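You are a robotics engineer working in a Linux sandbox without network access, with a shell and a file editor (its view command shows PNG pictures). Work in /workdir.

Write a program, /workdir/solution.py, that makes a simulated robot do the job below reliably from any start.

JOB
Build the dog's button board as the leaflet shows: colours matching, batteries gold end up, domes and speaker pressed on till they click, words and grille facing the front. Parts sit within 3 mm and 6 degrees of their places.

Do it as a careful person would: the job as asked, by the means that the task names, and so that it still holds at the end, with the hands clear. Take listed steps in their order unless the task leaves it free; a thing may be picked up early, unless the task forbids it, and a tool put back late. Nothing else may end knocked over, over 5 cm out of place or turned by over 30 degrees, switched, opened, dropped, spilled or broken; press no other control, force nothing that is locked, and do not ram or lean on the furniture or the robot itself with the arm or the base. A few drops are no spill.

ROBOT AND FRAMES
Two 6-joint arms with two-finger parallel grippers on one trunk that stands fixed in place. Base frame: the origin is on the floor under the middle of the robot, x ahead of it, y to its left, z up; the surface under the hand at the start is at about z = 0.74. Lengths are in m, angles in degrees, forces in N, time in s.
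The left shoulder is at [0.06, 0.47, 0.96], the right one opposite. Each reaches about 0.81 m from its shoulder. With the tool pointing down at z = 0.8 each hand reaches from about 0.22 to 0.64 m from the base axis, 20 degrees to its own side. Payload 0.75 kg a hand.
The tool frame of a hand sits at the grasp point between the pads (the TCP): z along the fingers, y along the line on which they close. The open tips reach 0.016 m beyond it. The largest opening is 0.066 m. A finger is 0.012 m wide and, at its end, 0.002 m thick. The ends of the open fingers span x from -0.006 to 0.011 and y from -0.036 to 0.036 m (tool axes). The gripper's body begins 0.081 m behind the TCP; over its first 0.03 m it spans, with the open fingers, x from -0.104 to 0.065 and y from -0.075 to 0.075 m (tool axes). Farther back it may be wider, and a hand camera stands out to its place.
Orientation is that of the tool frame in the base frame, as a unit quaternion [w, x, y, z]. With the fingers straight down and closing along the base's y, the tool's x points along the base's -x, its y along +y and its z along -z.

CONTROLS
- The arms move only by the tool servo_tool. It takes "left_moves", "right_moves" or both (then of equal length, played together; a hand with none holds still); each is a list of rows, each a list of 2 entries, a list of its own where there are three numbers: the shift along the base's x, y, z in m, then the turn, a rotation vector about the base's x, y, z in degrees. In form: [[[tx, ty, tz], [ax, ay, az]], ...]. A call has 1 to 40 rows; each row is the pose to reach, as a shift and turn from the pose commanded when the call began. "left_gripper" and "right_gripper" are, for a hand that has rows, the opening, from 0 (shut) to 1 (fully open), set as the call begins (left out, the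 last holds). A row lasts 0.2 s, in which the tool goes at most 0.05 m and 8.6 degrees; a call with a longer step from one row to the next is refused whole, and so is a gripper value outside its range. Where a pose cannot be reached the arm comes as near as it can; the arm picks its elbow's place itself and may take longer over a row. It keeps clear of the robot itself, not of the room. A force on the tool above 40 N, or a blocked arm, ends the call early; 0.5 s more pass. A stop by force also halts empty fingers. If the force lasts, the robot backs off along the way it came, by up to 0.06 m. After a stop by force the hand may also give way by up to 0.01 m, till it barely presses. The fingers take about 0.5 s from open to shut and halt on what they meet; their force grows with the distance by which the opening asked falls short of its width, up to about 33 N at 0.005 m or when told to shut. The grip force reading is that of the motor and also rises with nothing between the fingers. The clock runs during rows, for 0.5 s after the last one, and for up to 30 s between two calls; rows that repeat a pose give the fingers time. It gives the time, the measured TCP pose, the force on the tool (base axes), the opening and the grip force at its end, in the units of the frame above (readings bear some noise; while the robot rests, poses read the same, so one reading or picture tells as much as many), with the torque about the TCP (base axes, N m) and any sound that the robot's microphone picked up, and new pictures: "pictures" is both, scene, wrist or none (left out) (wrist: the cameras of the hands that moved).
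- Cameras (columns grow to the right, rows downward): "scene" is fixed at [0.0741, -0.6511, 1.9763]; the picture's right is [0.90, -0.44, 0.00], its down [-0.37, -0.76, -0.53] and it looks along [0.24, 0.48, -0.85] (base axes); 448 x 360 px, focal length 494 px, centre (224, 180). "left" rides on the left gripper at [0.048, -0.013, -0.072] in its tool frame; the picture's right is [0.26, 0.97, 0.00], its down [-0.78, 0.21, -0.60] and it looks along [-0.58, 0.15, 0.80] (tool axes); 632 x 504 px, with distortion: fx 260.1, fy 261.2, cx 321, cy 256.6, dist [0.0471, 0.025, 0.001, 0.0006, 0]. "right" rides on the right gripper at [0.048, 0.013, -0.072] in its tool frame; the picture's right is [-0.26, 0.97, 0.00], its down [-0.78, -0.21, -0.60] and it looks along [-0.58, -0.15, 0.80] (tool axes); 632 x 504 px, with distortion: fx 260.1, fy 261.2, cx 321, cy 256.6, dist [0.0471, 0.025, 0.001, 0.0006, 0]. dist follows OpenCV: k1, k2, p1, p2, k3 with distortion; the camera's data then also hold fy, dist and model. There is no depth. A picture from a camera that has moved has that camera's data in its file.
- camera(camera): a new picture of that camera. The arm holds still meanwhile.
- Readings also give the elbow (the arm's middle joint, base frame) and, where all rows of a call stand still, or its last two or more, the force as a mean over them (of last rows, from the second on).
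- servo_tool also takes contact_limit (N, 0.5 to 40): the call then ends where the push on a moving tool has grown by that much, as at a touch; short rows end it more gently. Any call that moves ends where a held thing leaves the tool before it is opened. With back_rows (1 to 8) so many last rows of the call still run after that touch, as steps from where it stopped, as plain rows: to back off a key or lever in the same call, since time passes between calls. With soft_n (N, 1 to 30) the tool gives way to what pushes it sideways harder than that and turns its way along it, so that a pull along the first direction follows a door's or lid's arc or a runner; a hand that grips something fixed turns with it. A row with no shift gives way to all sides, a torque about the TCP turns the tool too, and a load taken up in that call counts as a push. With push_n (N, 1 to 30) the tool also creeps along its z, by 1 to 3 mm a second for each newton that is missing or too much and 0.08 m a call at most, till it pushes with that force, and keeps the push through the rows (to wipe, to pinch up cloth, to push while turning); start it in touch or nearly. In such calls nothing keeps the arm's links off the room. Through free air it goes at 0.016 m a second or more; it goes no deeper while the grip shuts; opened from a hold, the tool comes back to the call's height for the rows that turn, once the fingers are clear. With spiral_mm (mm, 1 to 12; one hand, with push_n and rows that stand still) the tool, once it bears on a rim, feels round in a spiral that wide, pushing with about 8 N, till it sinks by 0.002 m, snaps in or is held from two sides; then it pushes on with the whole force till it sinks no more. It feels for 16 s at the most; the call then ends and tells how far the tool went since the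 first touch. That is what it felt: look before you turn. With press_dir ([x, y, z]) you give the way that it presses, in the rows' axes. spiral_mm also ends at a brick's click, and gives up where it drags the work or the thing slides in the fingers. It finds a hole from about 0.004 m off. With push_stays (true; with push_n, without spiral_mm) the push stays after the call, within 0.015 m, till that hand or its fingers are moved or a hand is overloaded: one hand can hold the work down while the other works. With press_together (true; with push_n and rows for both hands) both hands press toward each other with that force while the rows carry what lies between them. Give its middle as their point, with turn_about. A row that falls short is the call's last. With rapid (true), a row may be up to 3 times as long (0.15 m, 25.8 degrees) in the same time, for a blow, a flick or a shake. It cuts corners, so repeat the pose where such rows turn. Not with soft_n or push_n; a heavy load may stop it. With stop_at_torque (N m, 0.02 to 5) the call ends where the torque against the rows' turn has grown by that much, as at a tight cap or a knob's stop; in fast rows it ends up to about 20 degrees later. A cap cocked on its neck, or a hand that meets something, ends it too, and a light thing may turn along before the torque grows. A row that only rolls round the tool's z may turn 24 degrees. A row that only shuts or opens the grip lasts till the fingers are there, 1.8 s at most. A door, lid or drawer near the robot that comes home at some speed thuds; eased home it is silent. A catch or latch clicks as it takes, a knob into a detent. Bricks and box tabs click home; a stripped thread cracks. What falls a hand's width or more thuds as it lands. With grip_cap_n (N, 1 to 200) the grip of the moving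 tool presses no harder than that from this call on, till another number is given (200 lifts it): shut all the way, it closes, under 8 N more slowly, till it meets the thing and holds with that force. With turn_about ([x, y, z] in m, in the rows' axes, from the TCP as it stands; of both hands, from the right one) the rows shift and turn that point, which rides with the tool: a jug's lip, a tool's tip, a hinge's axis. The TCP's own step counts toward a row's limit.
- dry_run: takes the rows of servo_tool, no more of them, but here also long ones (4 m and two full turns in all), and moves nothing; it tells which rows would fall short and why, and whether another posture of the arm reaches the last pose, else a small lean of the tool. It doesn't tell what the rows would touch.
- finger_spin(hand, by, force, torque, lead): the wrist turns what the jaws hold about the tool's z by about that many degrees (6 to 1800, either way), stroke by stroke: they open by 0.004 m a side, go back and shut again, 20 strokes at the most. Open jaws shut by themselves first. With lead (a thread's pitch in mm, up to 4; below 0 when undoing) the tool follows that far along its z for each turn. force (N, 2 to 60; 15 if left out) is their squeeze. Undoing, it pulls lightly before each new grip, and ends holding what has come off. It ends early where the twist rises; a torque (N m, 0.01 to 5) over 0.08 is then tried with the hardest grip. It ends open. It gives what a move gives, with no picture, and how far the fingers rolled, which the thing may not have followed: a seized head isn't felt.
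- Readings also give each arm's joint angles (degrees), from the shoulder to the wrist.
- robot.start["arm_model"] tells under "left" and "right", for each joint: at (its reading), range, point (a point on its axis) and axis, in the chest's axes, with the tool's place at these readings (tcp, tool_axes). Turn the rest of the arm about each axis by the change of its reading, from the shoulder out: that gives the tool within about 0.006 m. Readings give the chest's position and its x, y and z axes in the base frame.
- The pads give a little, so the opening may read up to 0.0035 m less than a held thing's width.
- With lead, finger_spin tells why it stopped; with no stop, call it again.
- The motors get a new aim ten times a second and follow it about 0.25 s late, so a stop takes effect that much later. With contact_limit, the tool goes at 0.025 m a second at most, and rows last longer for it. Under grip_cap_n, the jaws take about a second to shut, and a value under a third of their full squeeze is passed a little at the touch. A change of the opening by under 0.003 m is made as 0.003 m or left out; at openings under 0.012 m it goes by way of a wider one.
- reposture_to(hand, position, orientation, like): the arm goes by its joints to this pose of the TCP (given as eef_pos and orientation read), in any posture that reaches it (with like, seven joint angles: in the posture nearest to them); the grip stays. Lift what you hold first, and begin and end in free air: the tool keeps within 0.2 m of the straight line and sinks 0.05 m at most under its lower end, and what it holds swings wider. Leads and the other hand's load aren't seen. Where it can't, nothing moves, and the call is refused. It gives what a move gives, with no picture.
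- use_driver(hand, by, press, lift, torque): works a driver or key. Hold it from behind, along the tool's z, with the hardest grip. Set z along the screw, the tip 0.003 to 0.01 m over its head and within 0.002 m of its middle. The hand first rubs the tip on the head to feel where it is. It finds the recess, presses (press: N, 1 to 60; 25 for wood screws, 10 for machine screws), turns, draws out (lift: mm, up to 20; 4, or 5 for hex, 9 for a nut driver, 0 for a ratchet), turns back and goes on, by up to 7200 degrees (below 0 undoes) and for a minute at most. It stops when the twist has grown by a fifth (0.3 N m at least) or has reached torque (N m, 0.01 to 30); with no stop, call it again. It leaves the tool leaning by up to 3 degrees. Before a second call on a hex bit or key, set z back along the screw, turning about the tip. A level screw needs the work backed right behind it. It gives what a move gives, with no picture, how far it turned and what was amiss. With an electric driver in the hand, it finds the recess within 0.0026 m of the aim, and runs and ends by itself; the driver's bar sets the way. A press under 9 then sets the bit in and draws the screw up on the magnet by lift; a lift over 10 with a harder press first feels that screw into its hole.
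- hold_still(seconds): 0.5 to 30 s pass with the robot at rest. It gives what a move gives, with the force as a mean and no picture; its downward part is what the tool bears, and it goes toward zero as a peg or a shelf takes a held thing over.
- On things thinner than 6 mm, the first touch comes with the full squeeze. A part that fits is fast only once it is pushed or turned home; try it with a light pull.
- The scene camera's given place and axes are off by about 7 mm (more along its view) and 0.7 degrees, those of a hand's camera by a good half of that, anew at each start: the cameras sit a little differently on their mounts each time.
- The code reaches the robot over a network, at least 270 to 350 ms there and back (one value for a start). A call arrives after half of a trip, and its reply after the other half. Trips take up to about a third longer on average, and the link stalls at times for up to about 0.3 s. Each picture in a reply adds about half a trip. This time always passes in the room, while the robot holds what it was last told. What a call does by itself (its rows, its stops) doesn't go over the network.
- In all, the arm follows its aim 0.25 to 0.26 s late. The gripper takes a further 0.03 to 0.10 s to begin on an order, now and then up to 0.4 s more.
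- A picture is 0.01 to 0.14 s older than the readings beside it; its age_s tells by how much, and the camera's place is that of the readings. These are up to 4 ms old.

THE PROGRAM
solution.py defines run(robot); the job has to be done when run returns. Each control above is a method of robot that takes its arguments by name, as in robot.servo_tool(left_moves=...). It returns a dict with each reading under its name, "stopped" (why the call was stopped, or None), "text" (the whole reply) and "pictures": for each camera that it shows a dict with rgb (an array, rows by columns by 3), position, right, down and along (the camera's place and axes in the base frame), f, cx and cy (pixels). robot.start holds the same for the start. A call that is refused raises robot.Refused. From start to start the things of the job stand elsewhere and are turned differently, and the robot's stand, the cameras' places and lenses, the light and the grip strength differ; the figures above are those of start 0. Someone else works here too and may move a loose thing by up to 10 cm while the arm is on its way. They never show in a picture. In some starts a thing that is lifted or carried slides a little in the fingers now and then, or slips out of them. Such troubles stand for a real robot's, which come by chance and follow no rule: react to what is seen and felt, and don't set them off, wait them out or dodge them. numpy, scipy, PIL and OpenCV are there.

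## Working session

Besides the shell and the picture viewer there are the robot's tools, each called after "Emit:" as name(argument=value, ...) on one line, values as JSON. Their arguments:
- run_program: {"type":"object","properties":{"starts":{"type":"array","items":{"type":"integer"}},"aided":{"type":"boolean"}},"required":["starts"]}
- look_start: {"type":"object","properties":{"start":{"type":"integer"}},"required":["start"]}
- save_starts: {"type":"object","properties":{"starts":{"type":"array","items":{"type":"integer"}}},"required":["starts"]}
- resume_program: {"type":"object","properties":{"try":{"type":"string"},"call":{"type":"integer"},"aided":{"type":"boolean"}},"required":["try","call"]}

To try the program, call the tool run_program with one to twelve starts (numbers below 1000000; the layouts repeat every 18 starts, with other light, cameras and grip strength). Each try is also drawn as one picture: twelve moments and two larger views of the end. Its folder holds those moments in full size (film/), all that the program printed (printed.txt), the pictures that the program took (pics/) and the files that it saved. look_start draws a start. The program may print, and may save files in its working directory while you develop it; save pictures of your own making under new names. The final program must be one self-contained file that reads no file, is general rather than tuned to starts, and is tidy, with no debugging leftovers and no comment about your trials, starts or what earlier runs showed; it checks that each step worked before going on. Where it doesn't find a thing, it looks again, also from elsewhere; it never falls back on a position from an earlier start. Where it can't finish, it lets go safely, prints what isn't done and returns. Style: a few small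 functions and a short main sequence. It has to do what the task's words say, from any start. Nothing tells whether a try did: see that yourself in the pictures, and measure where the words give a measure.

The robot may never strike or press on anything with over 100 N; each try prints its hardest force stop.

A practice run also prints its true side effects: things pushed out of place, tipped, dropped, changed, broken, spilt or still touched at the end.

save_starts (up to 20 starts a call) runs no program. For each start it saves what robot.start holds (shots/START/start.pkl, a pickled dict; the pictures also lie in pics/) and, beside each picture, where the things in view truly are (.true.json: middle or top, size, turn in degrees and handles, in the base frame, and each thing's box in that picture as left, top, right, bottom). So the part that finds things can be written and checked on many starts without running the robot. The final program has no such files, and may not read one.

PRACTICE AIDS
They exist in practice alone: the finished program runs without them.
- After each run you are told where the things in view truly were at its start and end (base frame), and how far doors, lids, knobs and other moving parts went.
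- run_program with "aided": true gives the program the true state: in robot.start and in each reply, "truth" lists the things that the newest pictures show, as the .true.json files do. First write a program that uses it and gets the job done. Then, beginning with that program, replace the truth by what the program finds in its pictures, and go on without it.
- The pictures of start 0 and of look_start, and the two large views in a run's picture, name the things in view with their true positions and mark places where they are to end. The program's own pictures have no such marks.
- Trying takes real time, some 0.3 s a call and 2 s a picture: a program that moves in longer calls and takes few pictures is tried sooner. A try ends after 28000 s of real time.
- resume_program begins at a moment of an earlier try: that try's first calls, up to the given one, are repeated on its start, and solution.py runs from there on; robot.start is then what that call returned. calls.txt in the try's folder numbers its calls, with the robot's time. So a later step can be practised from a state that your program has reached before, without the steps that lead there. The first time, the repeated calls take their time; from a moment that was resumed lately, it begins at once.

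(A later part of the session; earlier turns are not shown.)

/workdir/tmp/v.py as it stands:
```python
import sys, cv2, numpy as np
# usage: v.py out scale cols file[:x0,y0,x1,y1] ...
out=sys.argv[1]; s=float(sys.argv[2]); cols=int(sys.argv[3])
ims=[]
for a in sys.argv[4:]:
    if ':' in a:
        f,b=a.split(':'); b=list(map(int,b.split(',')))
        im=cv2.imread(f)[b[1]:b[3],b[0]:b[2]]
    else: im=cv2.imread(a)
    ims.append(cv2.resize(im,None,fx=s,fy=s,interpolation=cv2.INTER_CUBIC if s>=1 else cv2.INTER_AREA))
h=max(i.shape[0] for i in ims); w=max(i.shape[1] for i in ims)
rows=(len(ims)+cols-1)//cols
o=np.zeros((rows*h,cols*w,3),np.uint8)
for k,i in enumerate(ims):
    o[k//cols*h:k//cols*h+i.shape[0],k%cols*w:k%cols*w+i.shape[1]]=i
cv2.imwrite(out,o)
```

View /workdir/tmp/a.png

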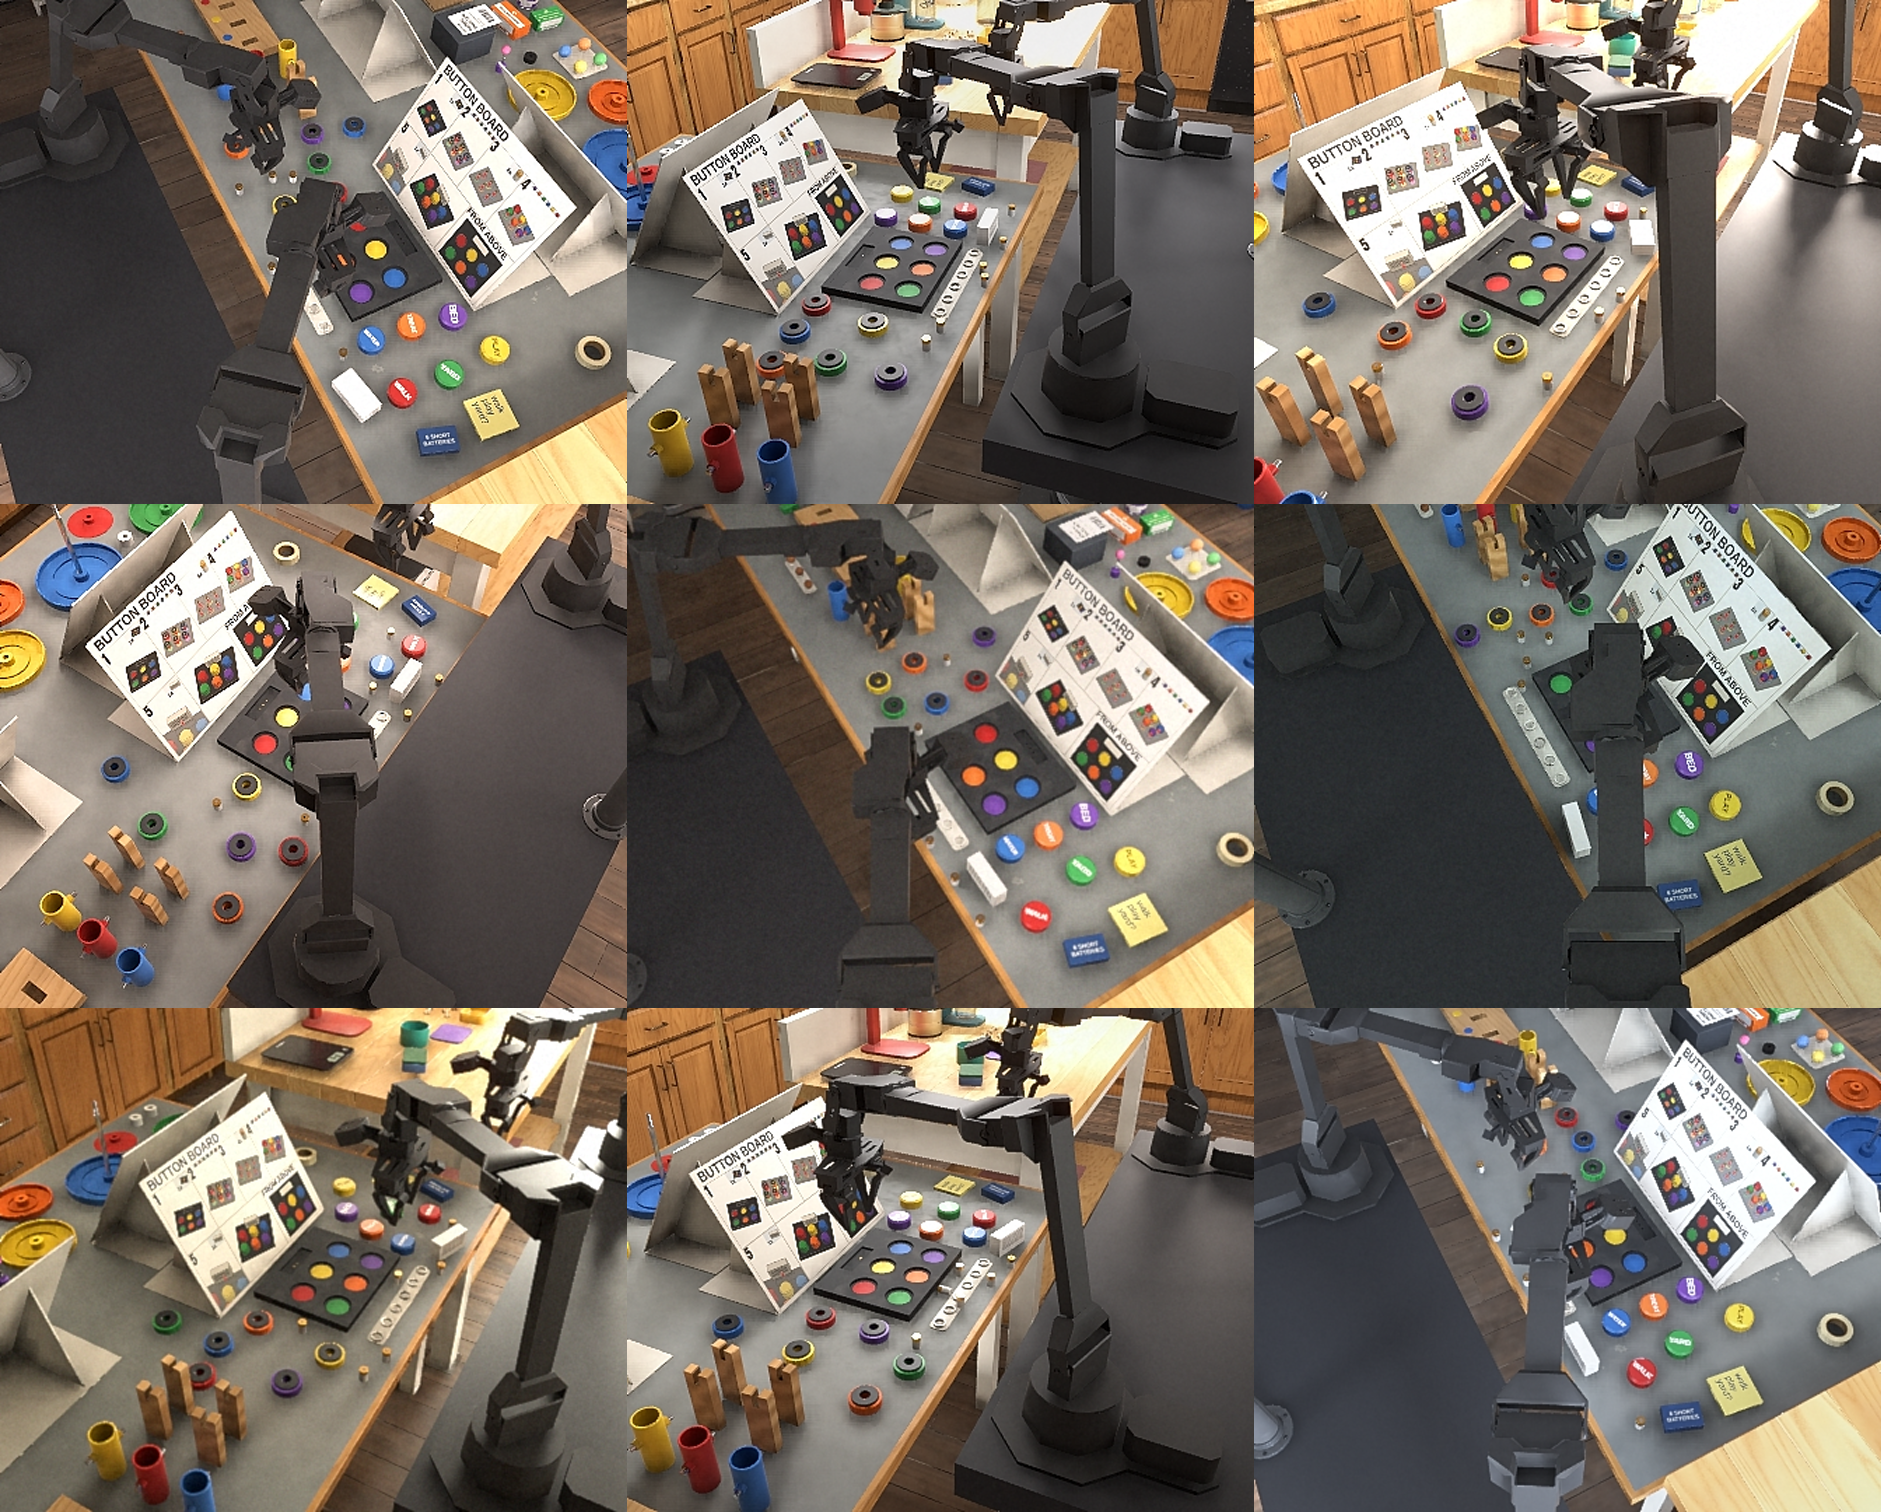

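View /workdir/tmp/b.png

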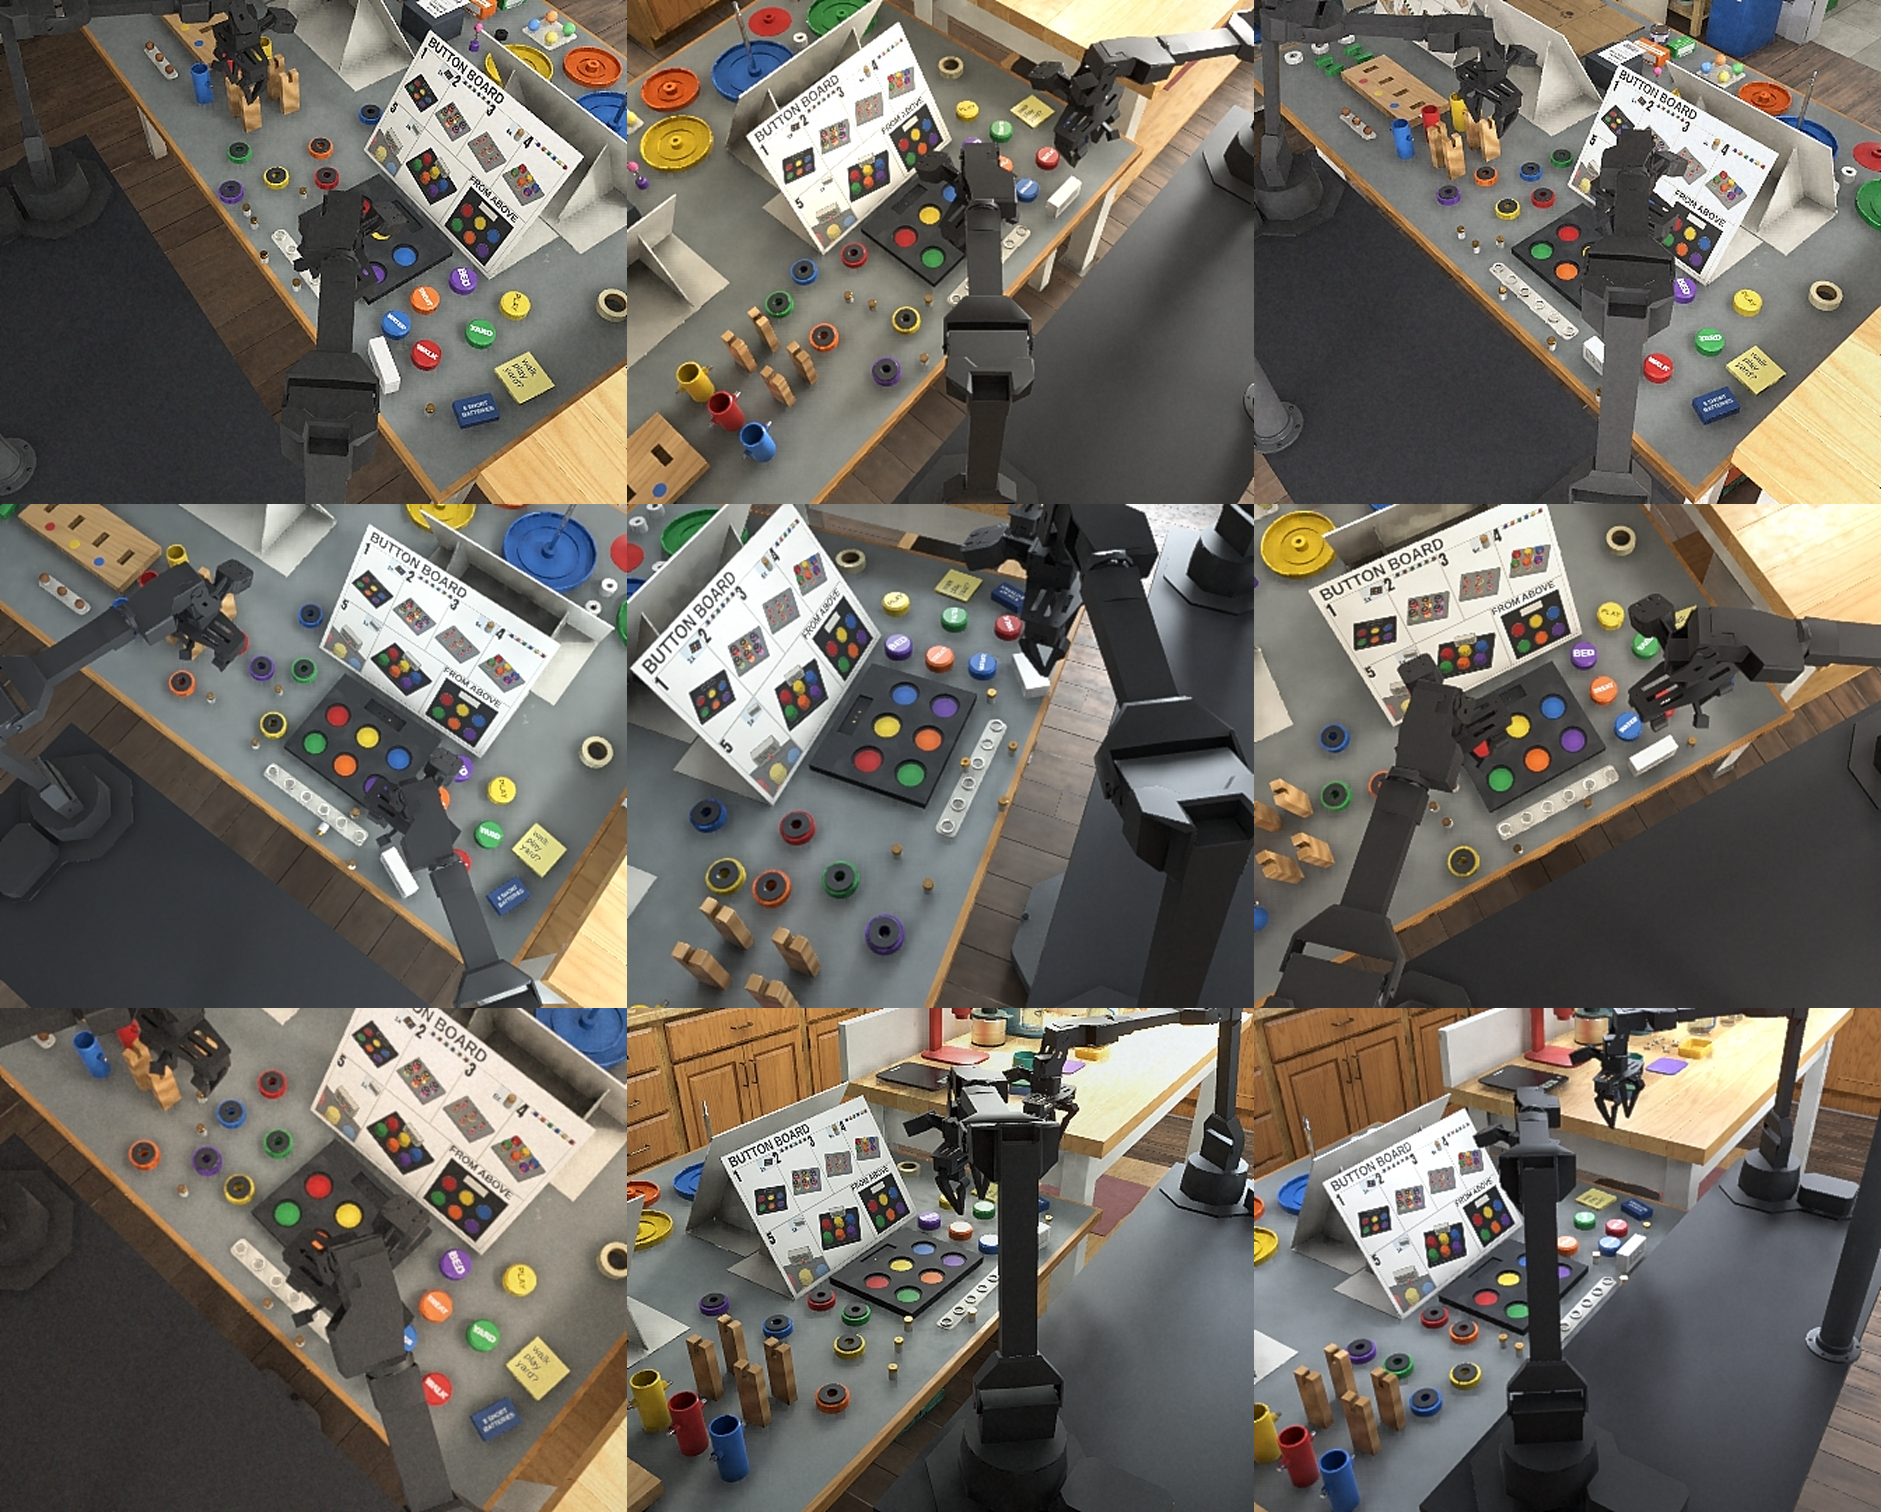

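```bash
cd /workdir; python3 tmp/v.py tmp/a.png 0.8 4 $(for i in 1 2 3 4 5 6 7 8 9 10 11 12; do echo shots/$i/pics/000_right.png; done); 
python3 - <<'E'
import json,pickle,numpy as np
import matplotlib
E
python3 - <<'E'
import json,pickle,numpy as np
for i in range(18):
    t=json.load(open(f'/workdir/shots/{i}/pics/000_scene.true.json'))['things']
    b=t[0]['centre']
    print(i,'board',b[:2],t[0]['yaw'])
    print('    bases',[(x['name'][0],x['centre'][0],x['centre'][1]) for x in t if 'base' in x['name']])
    print('    batt',[(x['centre'][0],x['centre'][1])+((x['centre'][2],x['tilt']) if x['tilt'] or x['centre'][2]!=0.753 else ()) for x in t if 'batt' in x['name']])
    print('    dome',[(x['name'][0],x['centre'][0],x['centre'][1],x['yaw']) for x in t if 'dome' in x['name']])
E
```

```text
0 board [0.52, -0.01] -90.0
    bases [('r', 0.528, 0.161), ('y', 0.413, 0.175), ('b', 0.66, 0.317), ('g', 0.536, 0.253), ('o', 0.384, 0.379), ('p', 0.561, 0.341)]
    batt [(0.423, 0.262), (0.322, 0.044), (0.464, 0.242), (0.342, 0.262), (0.47, 0.168), (0.365, -0.192)]
    dome [('r', 0.428, -0.309, -78.0), ('y', 0.632, -0.312, -115.0), ('b', 0.428, -0.189, -79.0)]
1 board [0.499, 0.133] -90.0
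    bases [('r', 0.59, 0.305), ('y', 0.462, 0.328), ('b', 0.588, 0.39), ('g', 0.489, 0.445), ('o', 0.579, 0.48), ('p', 0.379, 0.443)]
    batt [(0.343, 0.296), (0.308, 0.132), (0.35, 0.351), (0.31, -0.016), (0.329, -0.166), (0.323, 0.093)]
    dome [('r', 0.431, -0.131, -79.0), ('y', 0.605, -0.167, -88.0), ('b', 0.428, -0.047, -88.0)]
2 board [0.501, 0.083] -91.0
    bases [('r', 0.591, 0.268), ('y', 0.407, 0.283), ('b', 0.768, 0.365), ('g', 0.493, 0.263), ('o', 0.595, 0.355), ('p', 0.398, 0.402)]
    batt [(0.317, 0.314), (0.559, 0.428), (0.313, 0.145), (0.303, 0.078), (0.377, -0.199), (0.319, -0.239)]
    dome [('r', 0.436, -0.183, -70.0), ('y', 0.621, -0.2, -104.0), ('b', 0.428, -0.097, -80.0)]
3 board [0.405, 0.094] -89.0
    bases [('r', 0.241, 0.332), ('y', 0.394, 0.271), ('b', 0.637, 0.383), ('g', 0.493, 0.437), ('o', 0.276, 0.485), ('p', 0.327, 0.378)]
    batt [(0.418, 0.335), (0.258, 0.268), (0.216, -0.046), (0.357, -0.217), (0.206, -0.162), (0.312, -0.066)]
    dome [('r', 0.297, -0.216, -80.0), ('y', 0.551, -0.203, -96.0), ('b', 0.328, -0.129, -75.0)]
4 board [0.57, 0.09] -90.0
    bases [('r', 0.649, 0.306), ('y', 0.457, 0.412), ('b', 0.54, 0.294), ('g', 0.454, 0.332), ('o', 0.555, 0.423), ('p', 0.736, 0.412)]
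    batt [(0.359, 0.004), (0.622, 0.391), (0.47, 0.251), (0.359, -0.177), (0.361, -0.085), (0.384, 0.253)]
    dome [('r', 0.45, -0.22, -51.0), ('y', 0.662, -0.219, -109.0), ('b', 0.484, -0.084, -91.0)]
5 board [0.42, 0.14] -90.0
    bases [('r', 0.48, 0.488), ('y', 0.32, 0.435), ('b', 0.638, 0.467), ('g', 0.5, 0.387), ('o', 0.407, 0.401), ('p', 0.237, 0.426)]
    batt [(0.419, 0.507), (0.391, 0.334), (0.32, 0.298), (0.232, -0.213), (0.339, 0.365), (0.285, 0.25)]
    dome [('r', 0.336, -0.133, -70.0), ('y', 0.508, -0.164, -138.0), ('b', 0.305, -0.048, -87.0)]
6 board [0.52, 0.14] -90.0
    bases [('r', 0.589, 0.492), ('y', 0.413, 0.339), ('b', 0.606, 0.413), ('g', 0.725, 0.413), ('o', 0.572, 0.33), ('p', 0.448, 0.432)]
    batt [(0.339, 0.352), (0.323, 0.291), (0.391, 0.082), (0.358, -0.144), (0.492, 0.301), (0.325, 0.012)]
    dome [('r', 0.42, -0.164, -84.0), ('y', 0.644, -0.169, -120.0), ('b', 0.428, -0.029, -91.0)]
7 board [0.52, 0.14] -90.0
    bases [('r', 0.565, 0.33), ('y', 0.546, 0.431), ('b', 0.703, 0.424), ('g', 0.357, 0.38), ('o', 0.385, 0.48), ('p', 0.456, 0.324)]
    batt [(0.347, 0.183, 0.757, 0), (0.391, 0.084), (0.372, 0.322), (0.393, 0.153, 0.748, 90), (0.321, 0.09), (0.306, 0.014)]
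    dome [('r', 0.424, -0.134, -63.0), ('y', 0.616, -0.143, -133.0), ('b', 0.415, -0.053, -89.0)]
8 board [0.511, 0.136] -89.0
    bases [('r', 0.597, 0.492), ('y', 0.443, 0.319), ('b', 0.596, 0.404), ('g', 0.575, 0.319), ('o', 0.491, 0.446), ('p', 0.721, 0.419)]
    batt [(0.306, 0.249), (0.352, 0.438), (0.317, 0.03), (0.504, 0.321), (0.317, 0.12), (0.368, -0.241)]
    dome [('r', 0.42, -0.158, -71.0), ('y', 0.65, -0.144, -131.0), ('b', 0.43, -0.045, -72.0)]
9 board [0.57, 0.09] -90.0
    bases [('r', 0.577, 0.274), ('y', 0.485, 0.336), ('b', 0.773, 0.381), ('g', 0.456, 0.447), ('o', 0.615, 0.356), ('p', 0.383, 0.357)]
    batt [(0.38, 0.253), (0.371, 0.076), (0.352, 0.167), (0.385, 0.292), (0.423, -0.27), (0.508, 0.264)]
    dome [('r', 0.486, -0.183, -70.0), ('y', 0.693, -0.195, -146.0), ('b', 0.479, -0.102, -80.0)]
10 board [0.521, 0.031] -91.0
    bases [('r', 0.592, 0.211), ('y', 0.407, 0.253), ('b', 0.642, 0.306), ('g', 0.624, 0.391), ('o', 0.504, 0.384), ('p', 0.364, 0.357)]
    batt [(0.479, 0.272), (0.324, 0.293), (0.529, 0.291), (0.401, 0.192), (0.394, -0.015, 0.748, 90), (0.323, 0.134)]
    dome [('r', 0.439, -0.266, -92.0), ('y', 0.673, -0.259, -121.0), ('b', 0.421, -0.16, -90.0)]
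11 board [0.466, -0.005] -89.0
    bases [('r', 0.52, 0.201), ('y', 0.436, 0.225), ('b', 0.559, 0.291), ('g', 0.648, 0.279), ('o', 0.47, 0.349), ('p', 0.364, 0.353)]
    batt [(0.311, 0.231), (0.309, 0.175), (0.262, -0.123), (0.357, 0.151), (0.253, -0.264), (0.27, 0.035)]
    dome [('r', 0.372, -0.293, -79.0), ('y', 0.619, -0.307, -108.0), ('b', 0.374, -0.209, 7.0)]
12 board [0.52, 0.14] -90.0
    bases [('r', 0.542, 0.5), ('y', 0.44, 0.312), ('b', 0.695, 0.412), ('g', 0.579, 0.34), ('o', 0.395, 0.526), ('p', 0.528, 0.415)]
    batt [(0.508, 0.353), (0.406, 0.455), (0.39, 0.063), (0.384, 0.314), (0.305, 0.008), (0.326, 0.096, 0.748, 90)]
    dome [('r', 0.431, -0.152, -81.0), ('y', 0.61, -0.141, -137.0), ('b', 0.435, -0.066, -92.0)]
13 board [0.52, 0.04] -90.0
    bases [('r', 0.587, 0.274), ('y', 0.645, 0.386), ('b', 0.729, 0.306), ('g', 0.484, 0.327), ('o', 0.572, 0.377), ('p', 0.389, 0.379)]
    batt [(0.358, 0.292), (0.39, -0.091), (0.423, 0.257), (0.3, 0.116), (0.319, 0.007), (0.381, 0.071, 0.757, 0)]
    dome [('r', 0.417, -0.277, -56.0), ('y', 0.653, -0.259, -111.0), ('b', 0.43, -0.159, -79.0)]
14 board [0.459, 0.088] -89.0
    bases [('r', 0.502, 0.282), ('y', 0.293, 0.292), ('b', 0.625, 0.408), ('g', 0.517, 0.448), ('o', 0.492, 0.362), ('p', 0.356, 0.419)]
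    batt [(0.371, 0.287), (0.409, 0.296), (0.428, 0.248), (0.288, -0.186), (0.265, 0.196), (0.279, 0.045)]
    dome [('r', 0.383, -0.182, -83.0), ('y', 0.601, -0.189, -134.0), ('b', 0.374, -0.098, -79.0)]
15 board [0.468, 0.102] -93.0
    bases [('r', 0.583, 0.388), ('y', 0.387, 0.28), ('b', 0.485, 0.399), ('g', 0.501, 0.292), ('o', 0.314, 0.455), ('p', 0.386, 0.363)]
    batt [(0.421, 0.414), (0.47, 0.465), (0.314, 0.352), (0.261, 0.008), (0.31, -0.019, 0.757, 0), (0.27, 0.093)]
    dome [('r', 0.358, -0.211, -90.0), ('y', 0.604, -0.197, -136.0), ('b', 0.384, -0.112, -85.0)]
16 board [0.52, 0.047] -92.0
    bases [('r', 0.598, 0.227), ('y', 0.463, 0.306), ('b', 0.607, 0.336), ('g', 0.513, 0.227), ('o', 0.403, 0.422), ('p', 0.758, 0.353)]
    batt [(0.39, 0.259), (0.356, 0.322), (0.327, 0.114), (0.335, -0.105), (0.41, 0.201), (0.364, -0.291)]
    dome [('r', 0.432, -0.246, -68.0), ('y', 0.611, -0.258, -113.0), ('b', 0.427, -0.134, -102.0)]
17 board [0.42, 0.04] -90.0
    bases [('r', 0.491, 0.216), ('y', 0.337, 0.314), ('b', 0.355, 0.399), ('g', 0.456, 0.357), ('o', 0.413, 0.222), ('p', 0.542, 0.364)]
    batt [(0.291, 0.212), (0.331, 0.208), (0.234, 0.208), (0.318, -0.124), (0.278, -0.294)]
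    dome [('r', 0.341, -0.261, -92.0), ('y', 0.556, -0.251, -120.0), ('b', 0.317, -0.185, -94.0), ('g', 0.422, -0.252, -57.0)]Traceback (most recent call last):
  File "<stdin>", line 2, in <module>
ModuleNotFoundError: No module named 'matplotlib'
```

View /workdir/tmp/a.png

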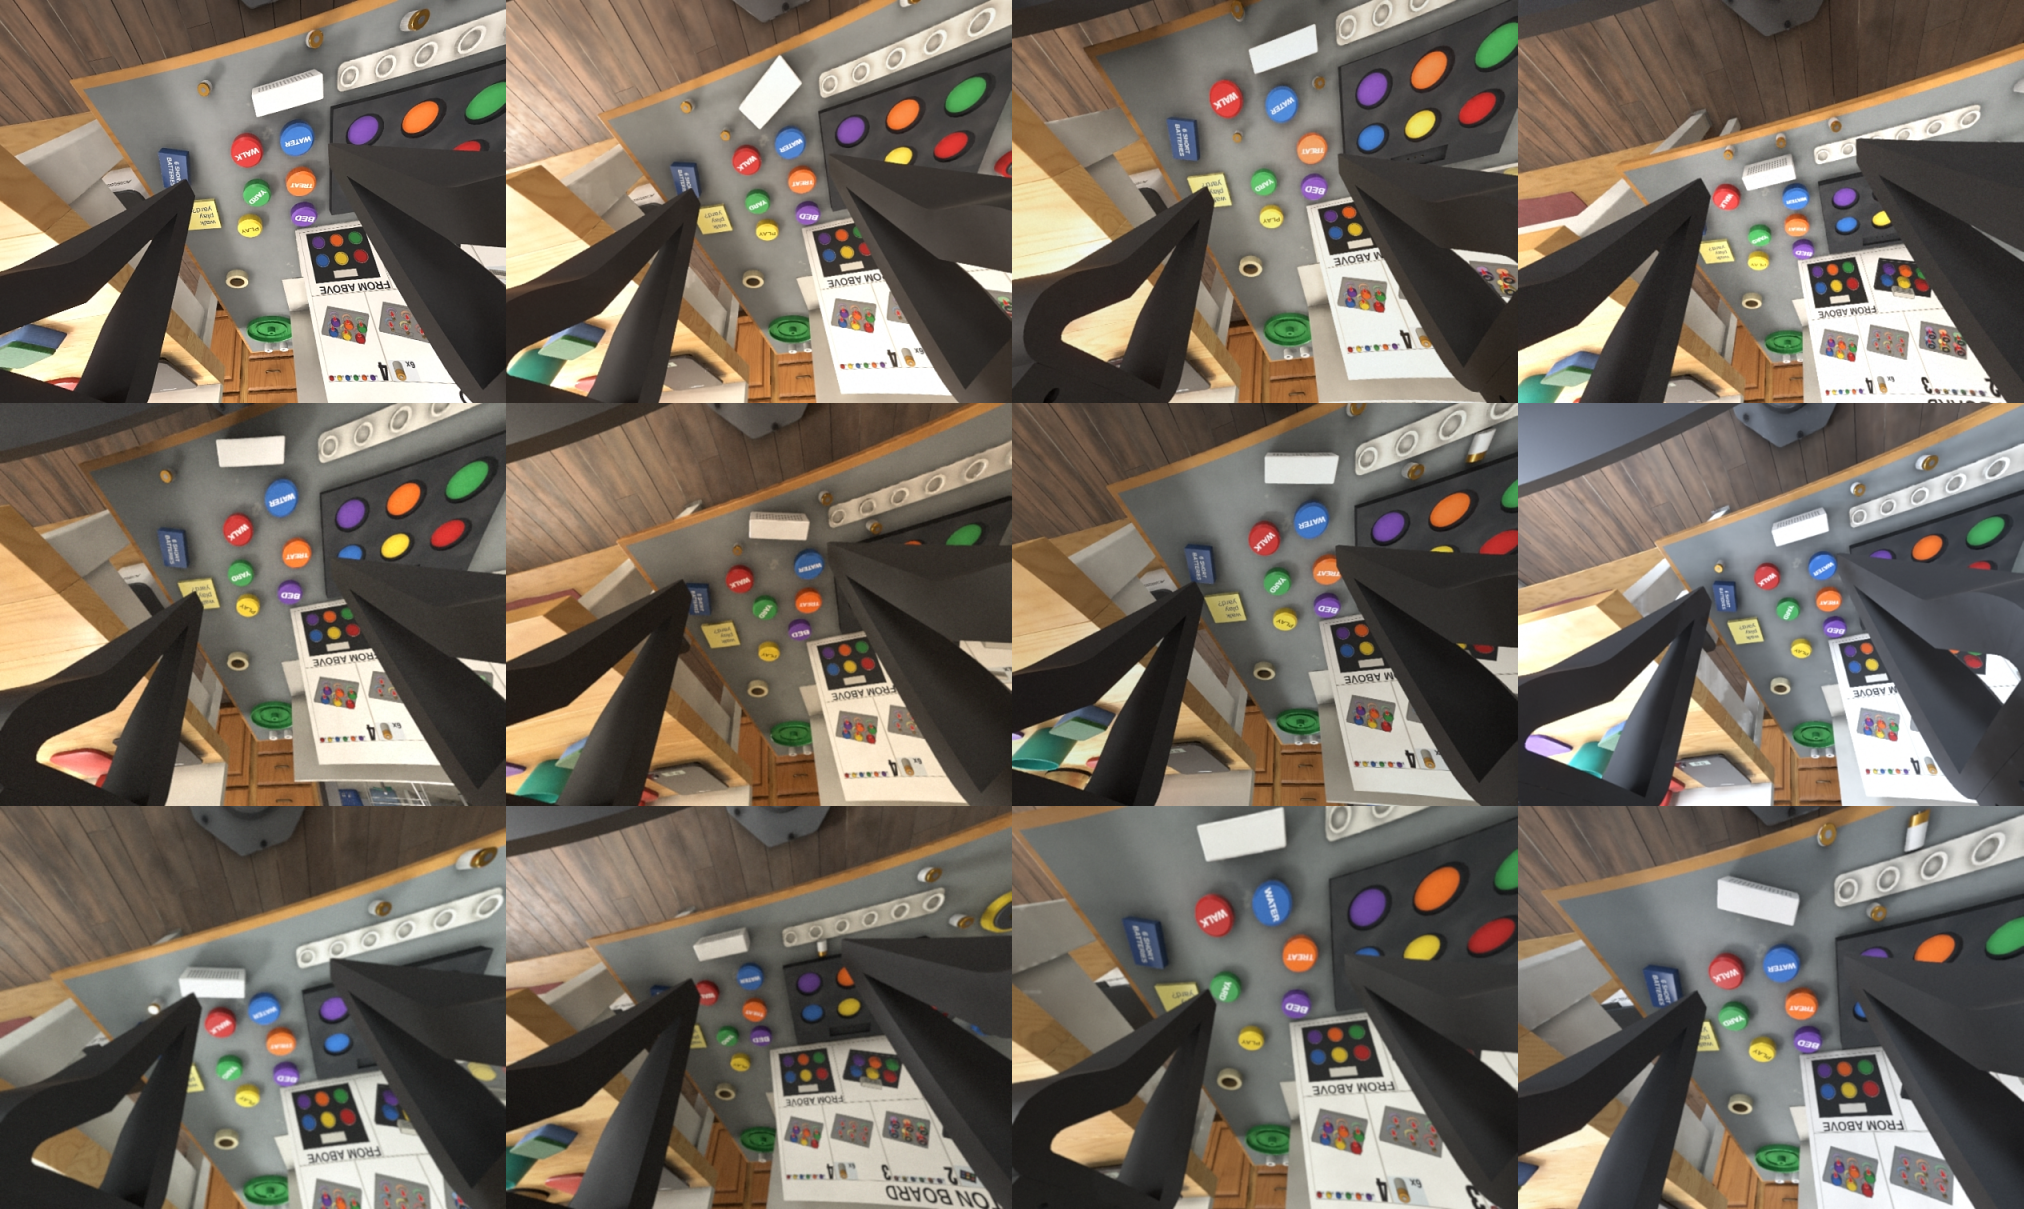

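```bash
cd /workdir; cat > tmp/exlib.py <<'E'
import numpy as np, pickle, time
from scipy.spatial.transform import Rotation as Rot
DOWN=np.diag([-1.,1.,-1.])
def quat2R(q): return Rot.from_quat([q[1],q[2],q[3],q[0]]).as_matrix()
def Rz(a): return Rot.from_euler('z',a,degrees=True).as_matrix()
def Ry(a): return Rot.from_euler('y',a,degrees=True).as_matrix()
def Rx(a): return Rot.from_euler('x',a,degrees=True).as_matrix()
LOG=[]
class H:
    def __init__(s,robot,side):
        s.r=robot;s.side=side
        s.p=np.array(robot.start[side+'_eef_pos']);s.R=quat2R(robot.start[side+'_orientation'])
    def go(s,p,R=None,step=0.03,astep=7,hold=0,tag='',**kw):
        R=s.R if R is None else R
        d=np.array(p)-s.p; rv=Rot.from_matrix(R@s.R.T).as_rotvec(degrees=True)
        n=int(max(1,np.ceil(np.linalg.norm(d)/step),np.ceil(np.linalg.norm(rv)/astep)))
        rows=[[list(d*min(k/n,1)),list(rv*min(k/n,1))] for k in range(1,n+1+hold)]
        if 'grip' in kw: kw[s.side+'_gripper']=kw.pop('grip')
        o=s.r.servo_tool(**{s.side+'_moves':rows},**kw)
        s.p=np.array(p,float);s.R=R
        s.last=o
        m=np.array(o[s.side+'_eef_pos']);Rm=quat2R(o[s.side+'_orientation'])
        print(tag,s.side,'t',o['clock'],'cmd',np.round(s.p,4),'err',np.round((m-s.p)*1000,1),np.round(Rot.from_matrix(Rm@R.T).as_rotvec(degrees=True),2),'F',o[s.side+'_force'],'open',o[s.side+'_opening'],o[s.side+'_gripper_force'],o['stopped'])
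        LOG.append(dict(side=s.side,cmd=(s.p.copy(),R.copy()),tag=tag,**o))
        return o
def dump(): pickle.dump(LOG,open('log.pkl','wb'))
E
cat tmp/exlib.py > solution.py; cat >> solution.py <<'E'
def run(robot):
    import os
    print(os.getcwd(), os.listdir('.'))
    L=H(robot,'left');R=H(robot,'right')
    o=L.go([0.33,0.3,1.0],DOWN,pictures='wrist')
    print(o['text']); print({k:v for k,v in o.items() if k not in('pictures','text')})
    for p in [(0.45,-0.01,0.95),(0.55,-0.01,0.95),(0.58,-0.01,0.90),(0.50,-0.01,0.85),(0.56,-0.01,0.80),(0.47,-0.01,0.80),(0.47,-0.01,0.88),(0.40,-0.2,0.88),(0.33,-0.24,0.84),(0.26,-0.24,0.80),(0.3,-0.2,0.9),(0.43,-0.19,0.81),(0.4,-0.2,0.95)]:
        R.go(p,DOWN,pictures='wrist')
    R.go(R.p,grip=0,hold=4,pictures='wrist')
    R.go(R.p,grip=0.5,hold=4,pictures='wrist')
    R.go((0.33,-0.3,1.0),grip=1,hold=4,pictures='both')
    for p in [(0.45,0.25,0.92),(0.41,0.175,0.83),(0.41,0.175,0.79),(0.41,0.1,0.9),(0.58,0.1,0.92),(0.55,0.0,0.9)]:
        L.go(p,DOWN,pictures='wrist')
    L.go((0.55,0.0,0.95),Ry(-25)@DOWN,pictures='both')
    L.go((0.58,0.08,0.92),Ry(-25)@DOWN,pictures='wrist')
    L.go((0.58,-0.08,0.92),Ry(-25)@DOWN,pictures='wrist')
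    L.go((0.4,0.2,1.0),DOWN,pictures='wrist')
    dump()
E
```

```text
(no output)
```

Emit:
run_program(starts=[0], aided=true)

```text
start 0: the program ran to its end; ended at 53 s after 27 calls; force stops 0; side effects: none; picture: runs/002_start0/film.png
truly, at the start (base frame, m): button board middle [0.52, -0.01, 0.749], turned -90.0 degrees; red button base middle [0.528, 0.161, 0.75], turned -83.0 degrees; short battery middle [0.423, 0.262, 0.753], turned 5.0 degrees; yellow button base middle [0.413, 0.175, 0.75], turned -7.0 degrees; short battery middle [0.322, 0.044, 0.753], turned -102.0 degrees; blue button base middle [0.66, 0.317, 0.75], turned -119.0 degrees; short battery middle [0.464, 0.242, 0.753], turned -163.0 degrees; green button base middle [0.536, 0.253, 0.75], turned -150.0 degrees; short battery middle [0.342, 0.262, 0.753], turned -103.0 degrees; orange button base middle [0.384, 0.379, 0.75], turned 113.0 degrees; short battery middle [0.47, 0.168, 0.753], turned -21.0 degrees; purple button base middle [0.561, 0.341, 0.75], turned -2.0 degrees; short battery middle [0.365, -0.192, 0.753], turned 132.0 degrees; red dome middle [0.428, -0.309, 0.751], turned -78.0 degrees; yellow dome middle [0.632, -0.312, 0.751], turned -115.0 degrees; blue dome middle [0.428, -0.189, 0.751], turned -79.0 degrees
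truly, at the end (base frame, m): button board middle [0.52, -0.01, 0.749], turned -90.0 degrees; red button base middle [0.528, 0.161, 0.75], turned -83.0 degrees; short battery middle [0.423, 0.262, 0.753], turned 5.0 degrees; yellow button base middle [0.413, 0.175, 0.75], turned -7.0 degrees; short battery middle [0.322, 0.044, 0.753], turned -102.0 degrees; blue button base middle [0.66, 0.317, 0.75], turned -119.0 degrees; short battery middle [0.464, 0.242, 0.753], turned -163.0 degrees; green button base middle [0.536, 0.253, 0.75], turned -150.0 degrees; short battery middle [0.342, 0.262, 0.753], turned -103.0 degrees; orange button base middle [0.384, 0.379, 0.75], turned 113.0 degrees; short battery middle [0.47, 0.168, 0.753], turned -21.0 degrees; purple button base middle [0.561, 0.341, 0.75], turned -2.0 degrees; short battery middle [0.365, -0.192, 0.753], turned 132.0 degrees; red dome middle [0.428, -0.309, 0.751], turned -78.0 degrees; yellow dome middle [0.632, -0.312, 0.751], turned -115.0 degrees; blue dome middle [0.428, -0.189, 0.751], turned -79.0 degrees
.01  0.8 ] err [-129.7  -31.5    3.4] [-1.49  0.92  0.  ] F [6.7, 9.7, -3.6] open 0.0659 0.1 None
 right t 13.7 cmd [ 0.47 -0.01  0.88] err [-129.4  -30.8   -2.2] [-1.95  1.15  0.  ] F [-1.3, -1.6, -4.5] open 0.0659 0.0 None
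 right t 16.1 cmd [ 0.4  -0.2   0.88] err [-129.4  -27.2   17. ] [-0.69  0.46  0.11] F [4.9, 5.8, 1.2] open 0.0659 0.1 None
 right t 17.8 cmd [ 0.33 -0.24  0.84] err [-127.2  -28.3   21.3] [-0.34  0.23 -0.11] F [5.3, 6.5, -0.9] open 0.0659 0.0 None
 right t 19.1 cmd [ 0.26 -0.24  0.8 ] err [-82.1 -27.8  49.8] [-0.23 -0.23 -0.34] F [5.4, 4.7, 0.5] open 0.0659 0.1 None
 right t 20.9 cmd [ 0.3 -0.2  0.9] err [-84.3 -29.9  44.3] [-0.46 -0.11  0.11] F [-1.5, -1.7, -3.1] open 0.0659 0.0 None
 right t 23.1 cmd [ 0.43 -0.19  0.81] err [-85.6 -31.3  49.4] [ 0.11 -0.11  0.11] F [-4.9, -5.5, 0.7] open 0.0659 0.1 None
 right t 25.1 cmd [ 0.4  -0.2   0.95] err [-81.7 -28.8  34.7] [-0.92  1.03  0.11] F [0.2, -0.2, -4.9] open 0.0659 0.0 None
 right t 27.5 cmd [ 0.4  -0.2   0.95] err [-81.6 -28.3  36.4] [-0.92  1.03  0.11] F [1.8, 1.1, -4.0] open 0.0 26.0 None
 right t 29.6 cmd [ 0.4  -0.2   0.95] err [-82.4 -27.6  36.9] [-0.69  1.03  0.11] F [0.1, 0.5, -2.8] open 0.0331 0.1 None
 right t 32.4 cmd [ 0.33 -0.3   1.  ] err [-80.3 -23.1  47.3] [0.   0.11 0.  ] F [4.3, 4.5, 2.0] open 0.0659 0.0 None
 left t 34.7 cmd [0.45 0.25 0.92] err [-6.2  1.8  5.4] [-0.34  0.23  0.  ] F [-5.6, 3.2, -0.3] open 0.0659 0.1 None
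 left t 36.6 cmd [0.41  0.175 0.83 ] err [-0.4  2.8  7.6] [-0.69 -0.34  0.  ] F [1.9, -0.7, 2.4] open 0.0659 0.0 None
 left t 38.0 cmd [0.41  0.175 0.79 ] err [-0.3  1.9  7.6] [-0.8  -0.46  0.  ] F [1.5, -0.8, 2.1] open 0.0659 0.0 None
 left t 39.9 cmd [0.41 0.1  0.9 ] err [-2.1  4.3  1.9] [-0.34 -0.11 -0.11] F [-6.9, 6.9, -0.4] open 0.0659 0.1 None
 left t 41.8 cmd [0.58 0.1  0.92] err [-65.    0.7  -5.5] [-0.46 -0.23  0.11] F [-7.0, 5.1, -1.3] open 0.0659 0.0 None
 left t 43.0 cmd [0.55 0.   0.9 ] err [-36.9  95.2  12.7] [-0.46 -0.34 -0.11] F [-0.9, 0.6, 1.0] open 0.0659 0.0 None
 left t 44.8 cmd [0.55 0.   0.95] err [-37.5  93.3  -9.4] [ 0.93  1.82 -0.5 ] F [9.2, -9.1, 1.2] open 0.0659 0.2 None
 left t 46.7 cmd [0.58 0.08 0.92] err [-39.3  93.3  -5.9] [ 0.66  1.57 -0.32] F [8.9, -6.7, -0.4] open 0.0659 0.1 None
 left t 48.9 cmd [ 0.58 -0.08  0.92] err [-38.7 117.    7.8] [-0.12  0.18 -0.5 ] F [-2.5, 3.2, 1.2] open 0.0659 0.1 None
 left t 52.5 cmd [0.4 0.2 1. ] err [-35.4 114.3   9.5] [-0.46  0.11 -0.11] F [5.4, -2.5, 0.3] open 0.0659 0.0 None
```

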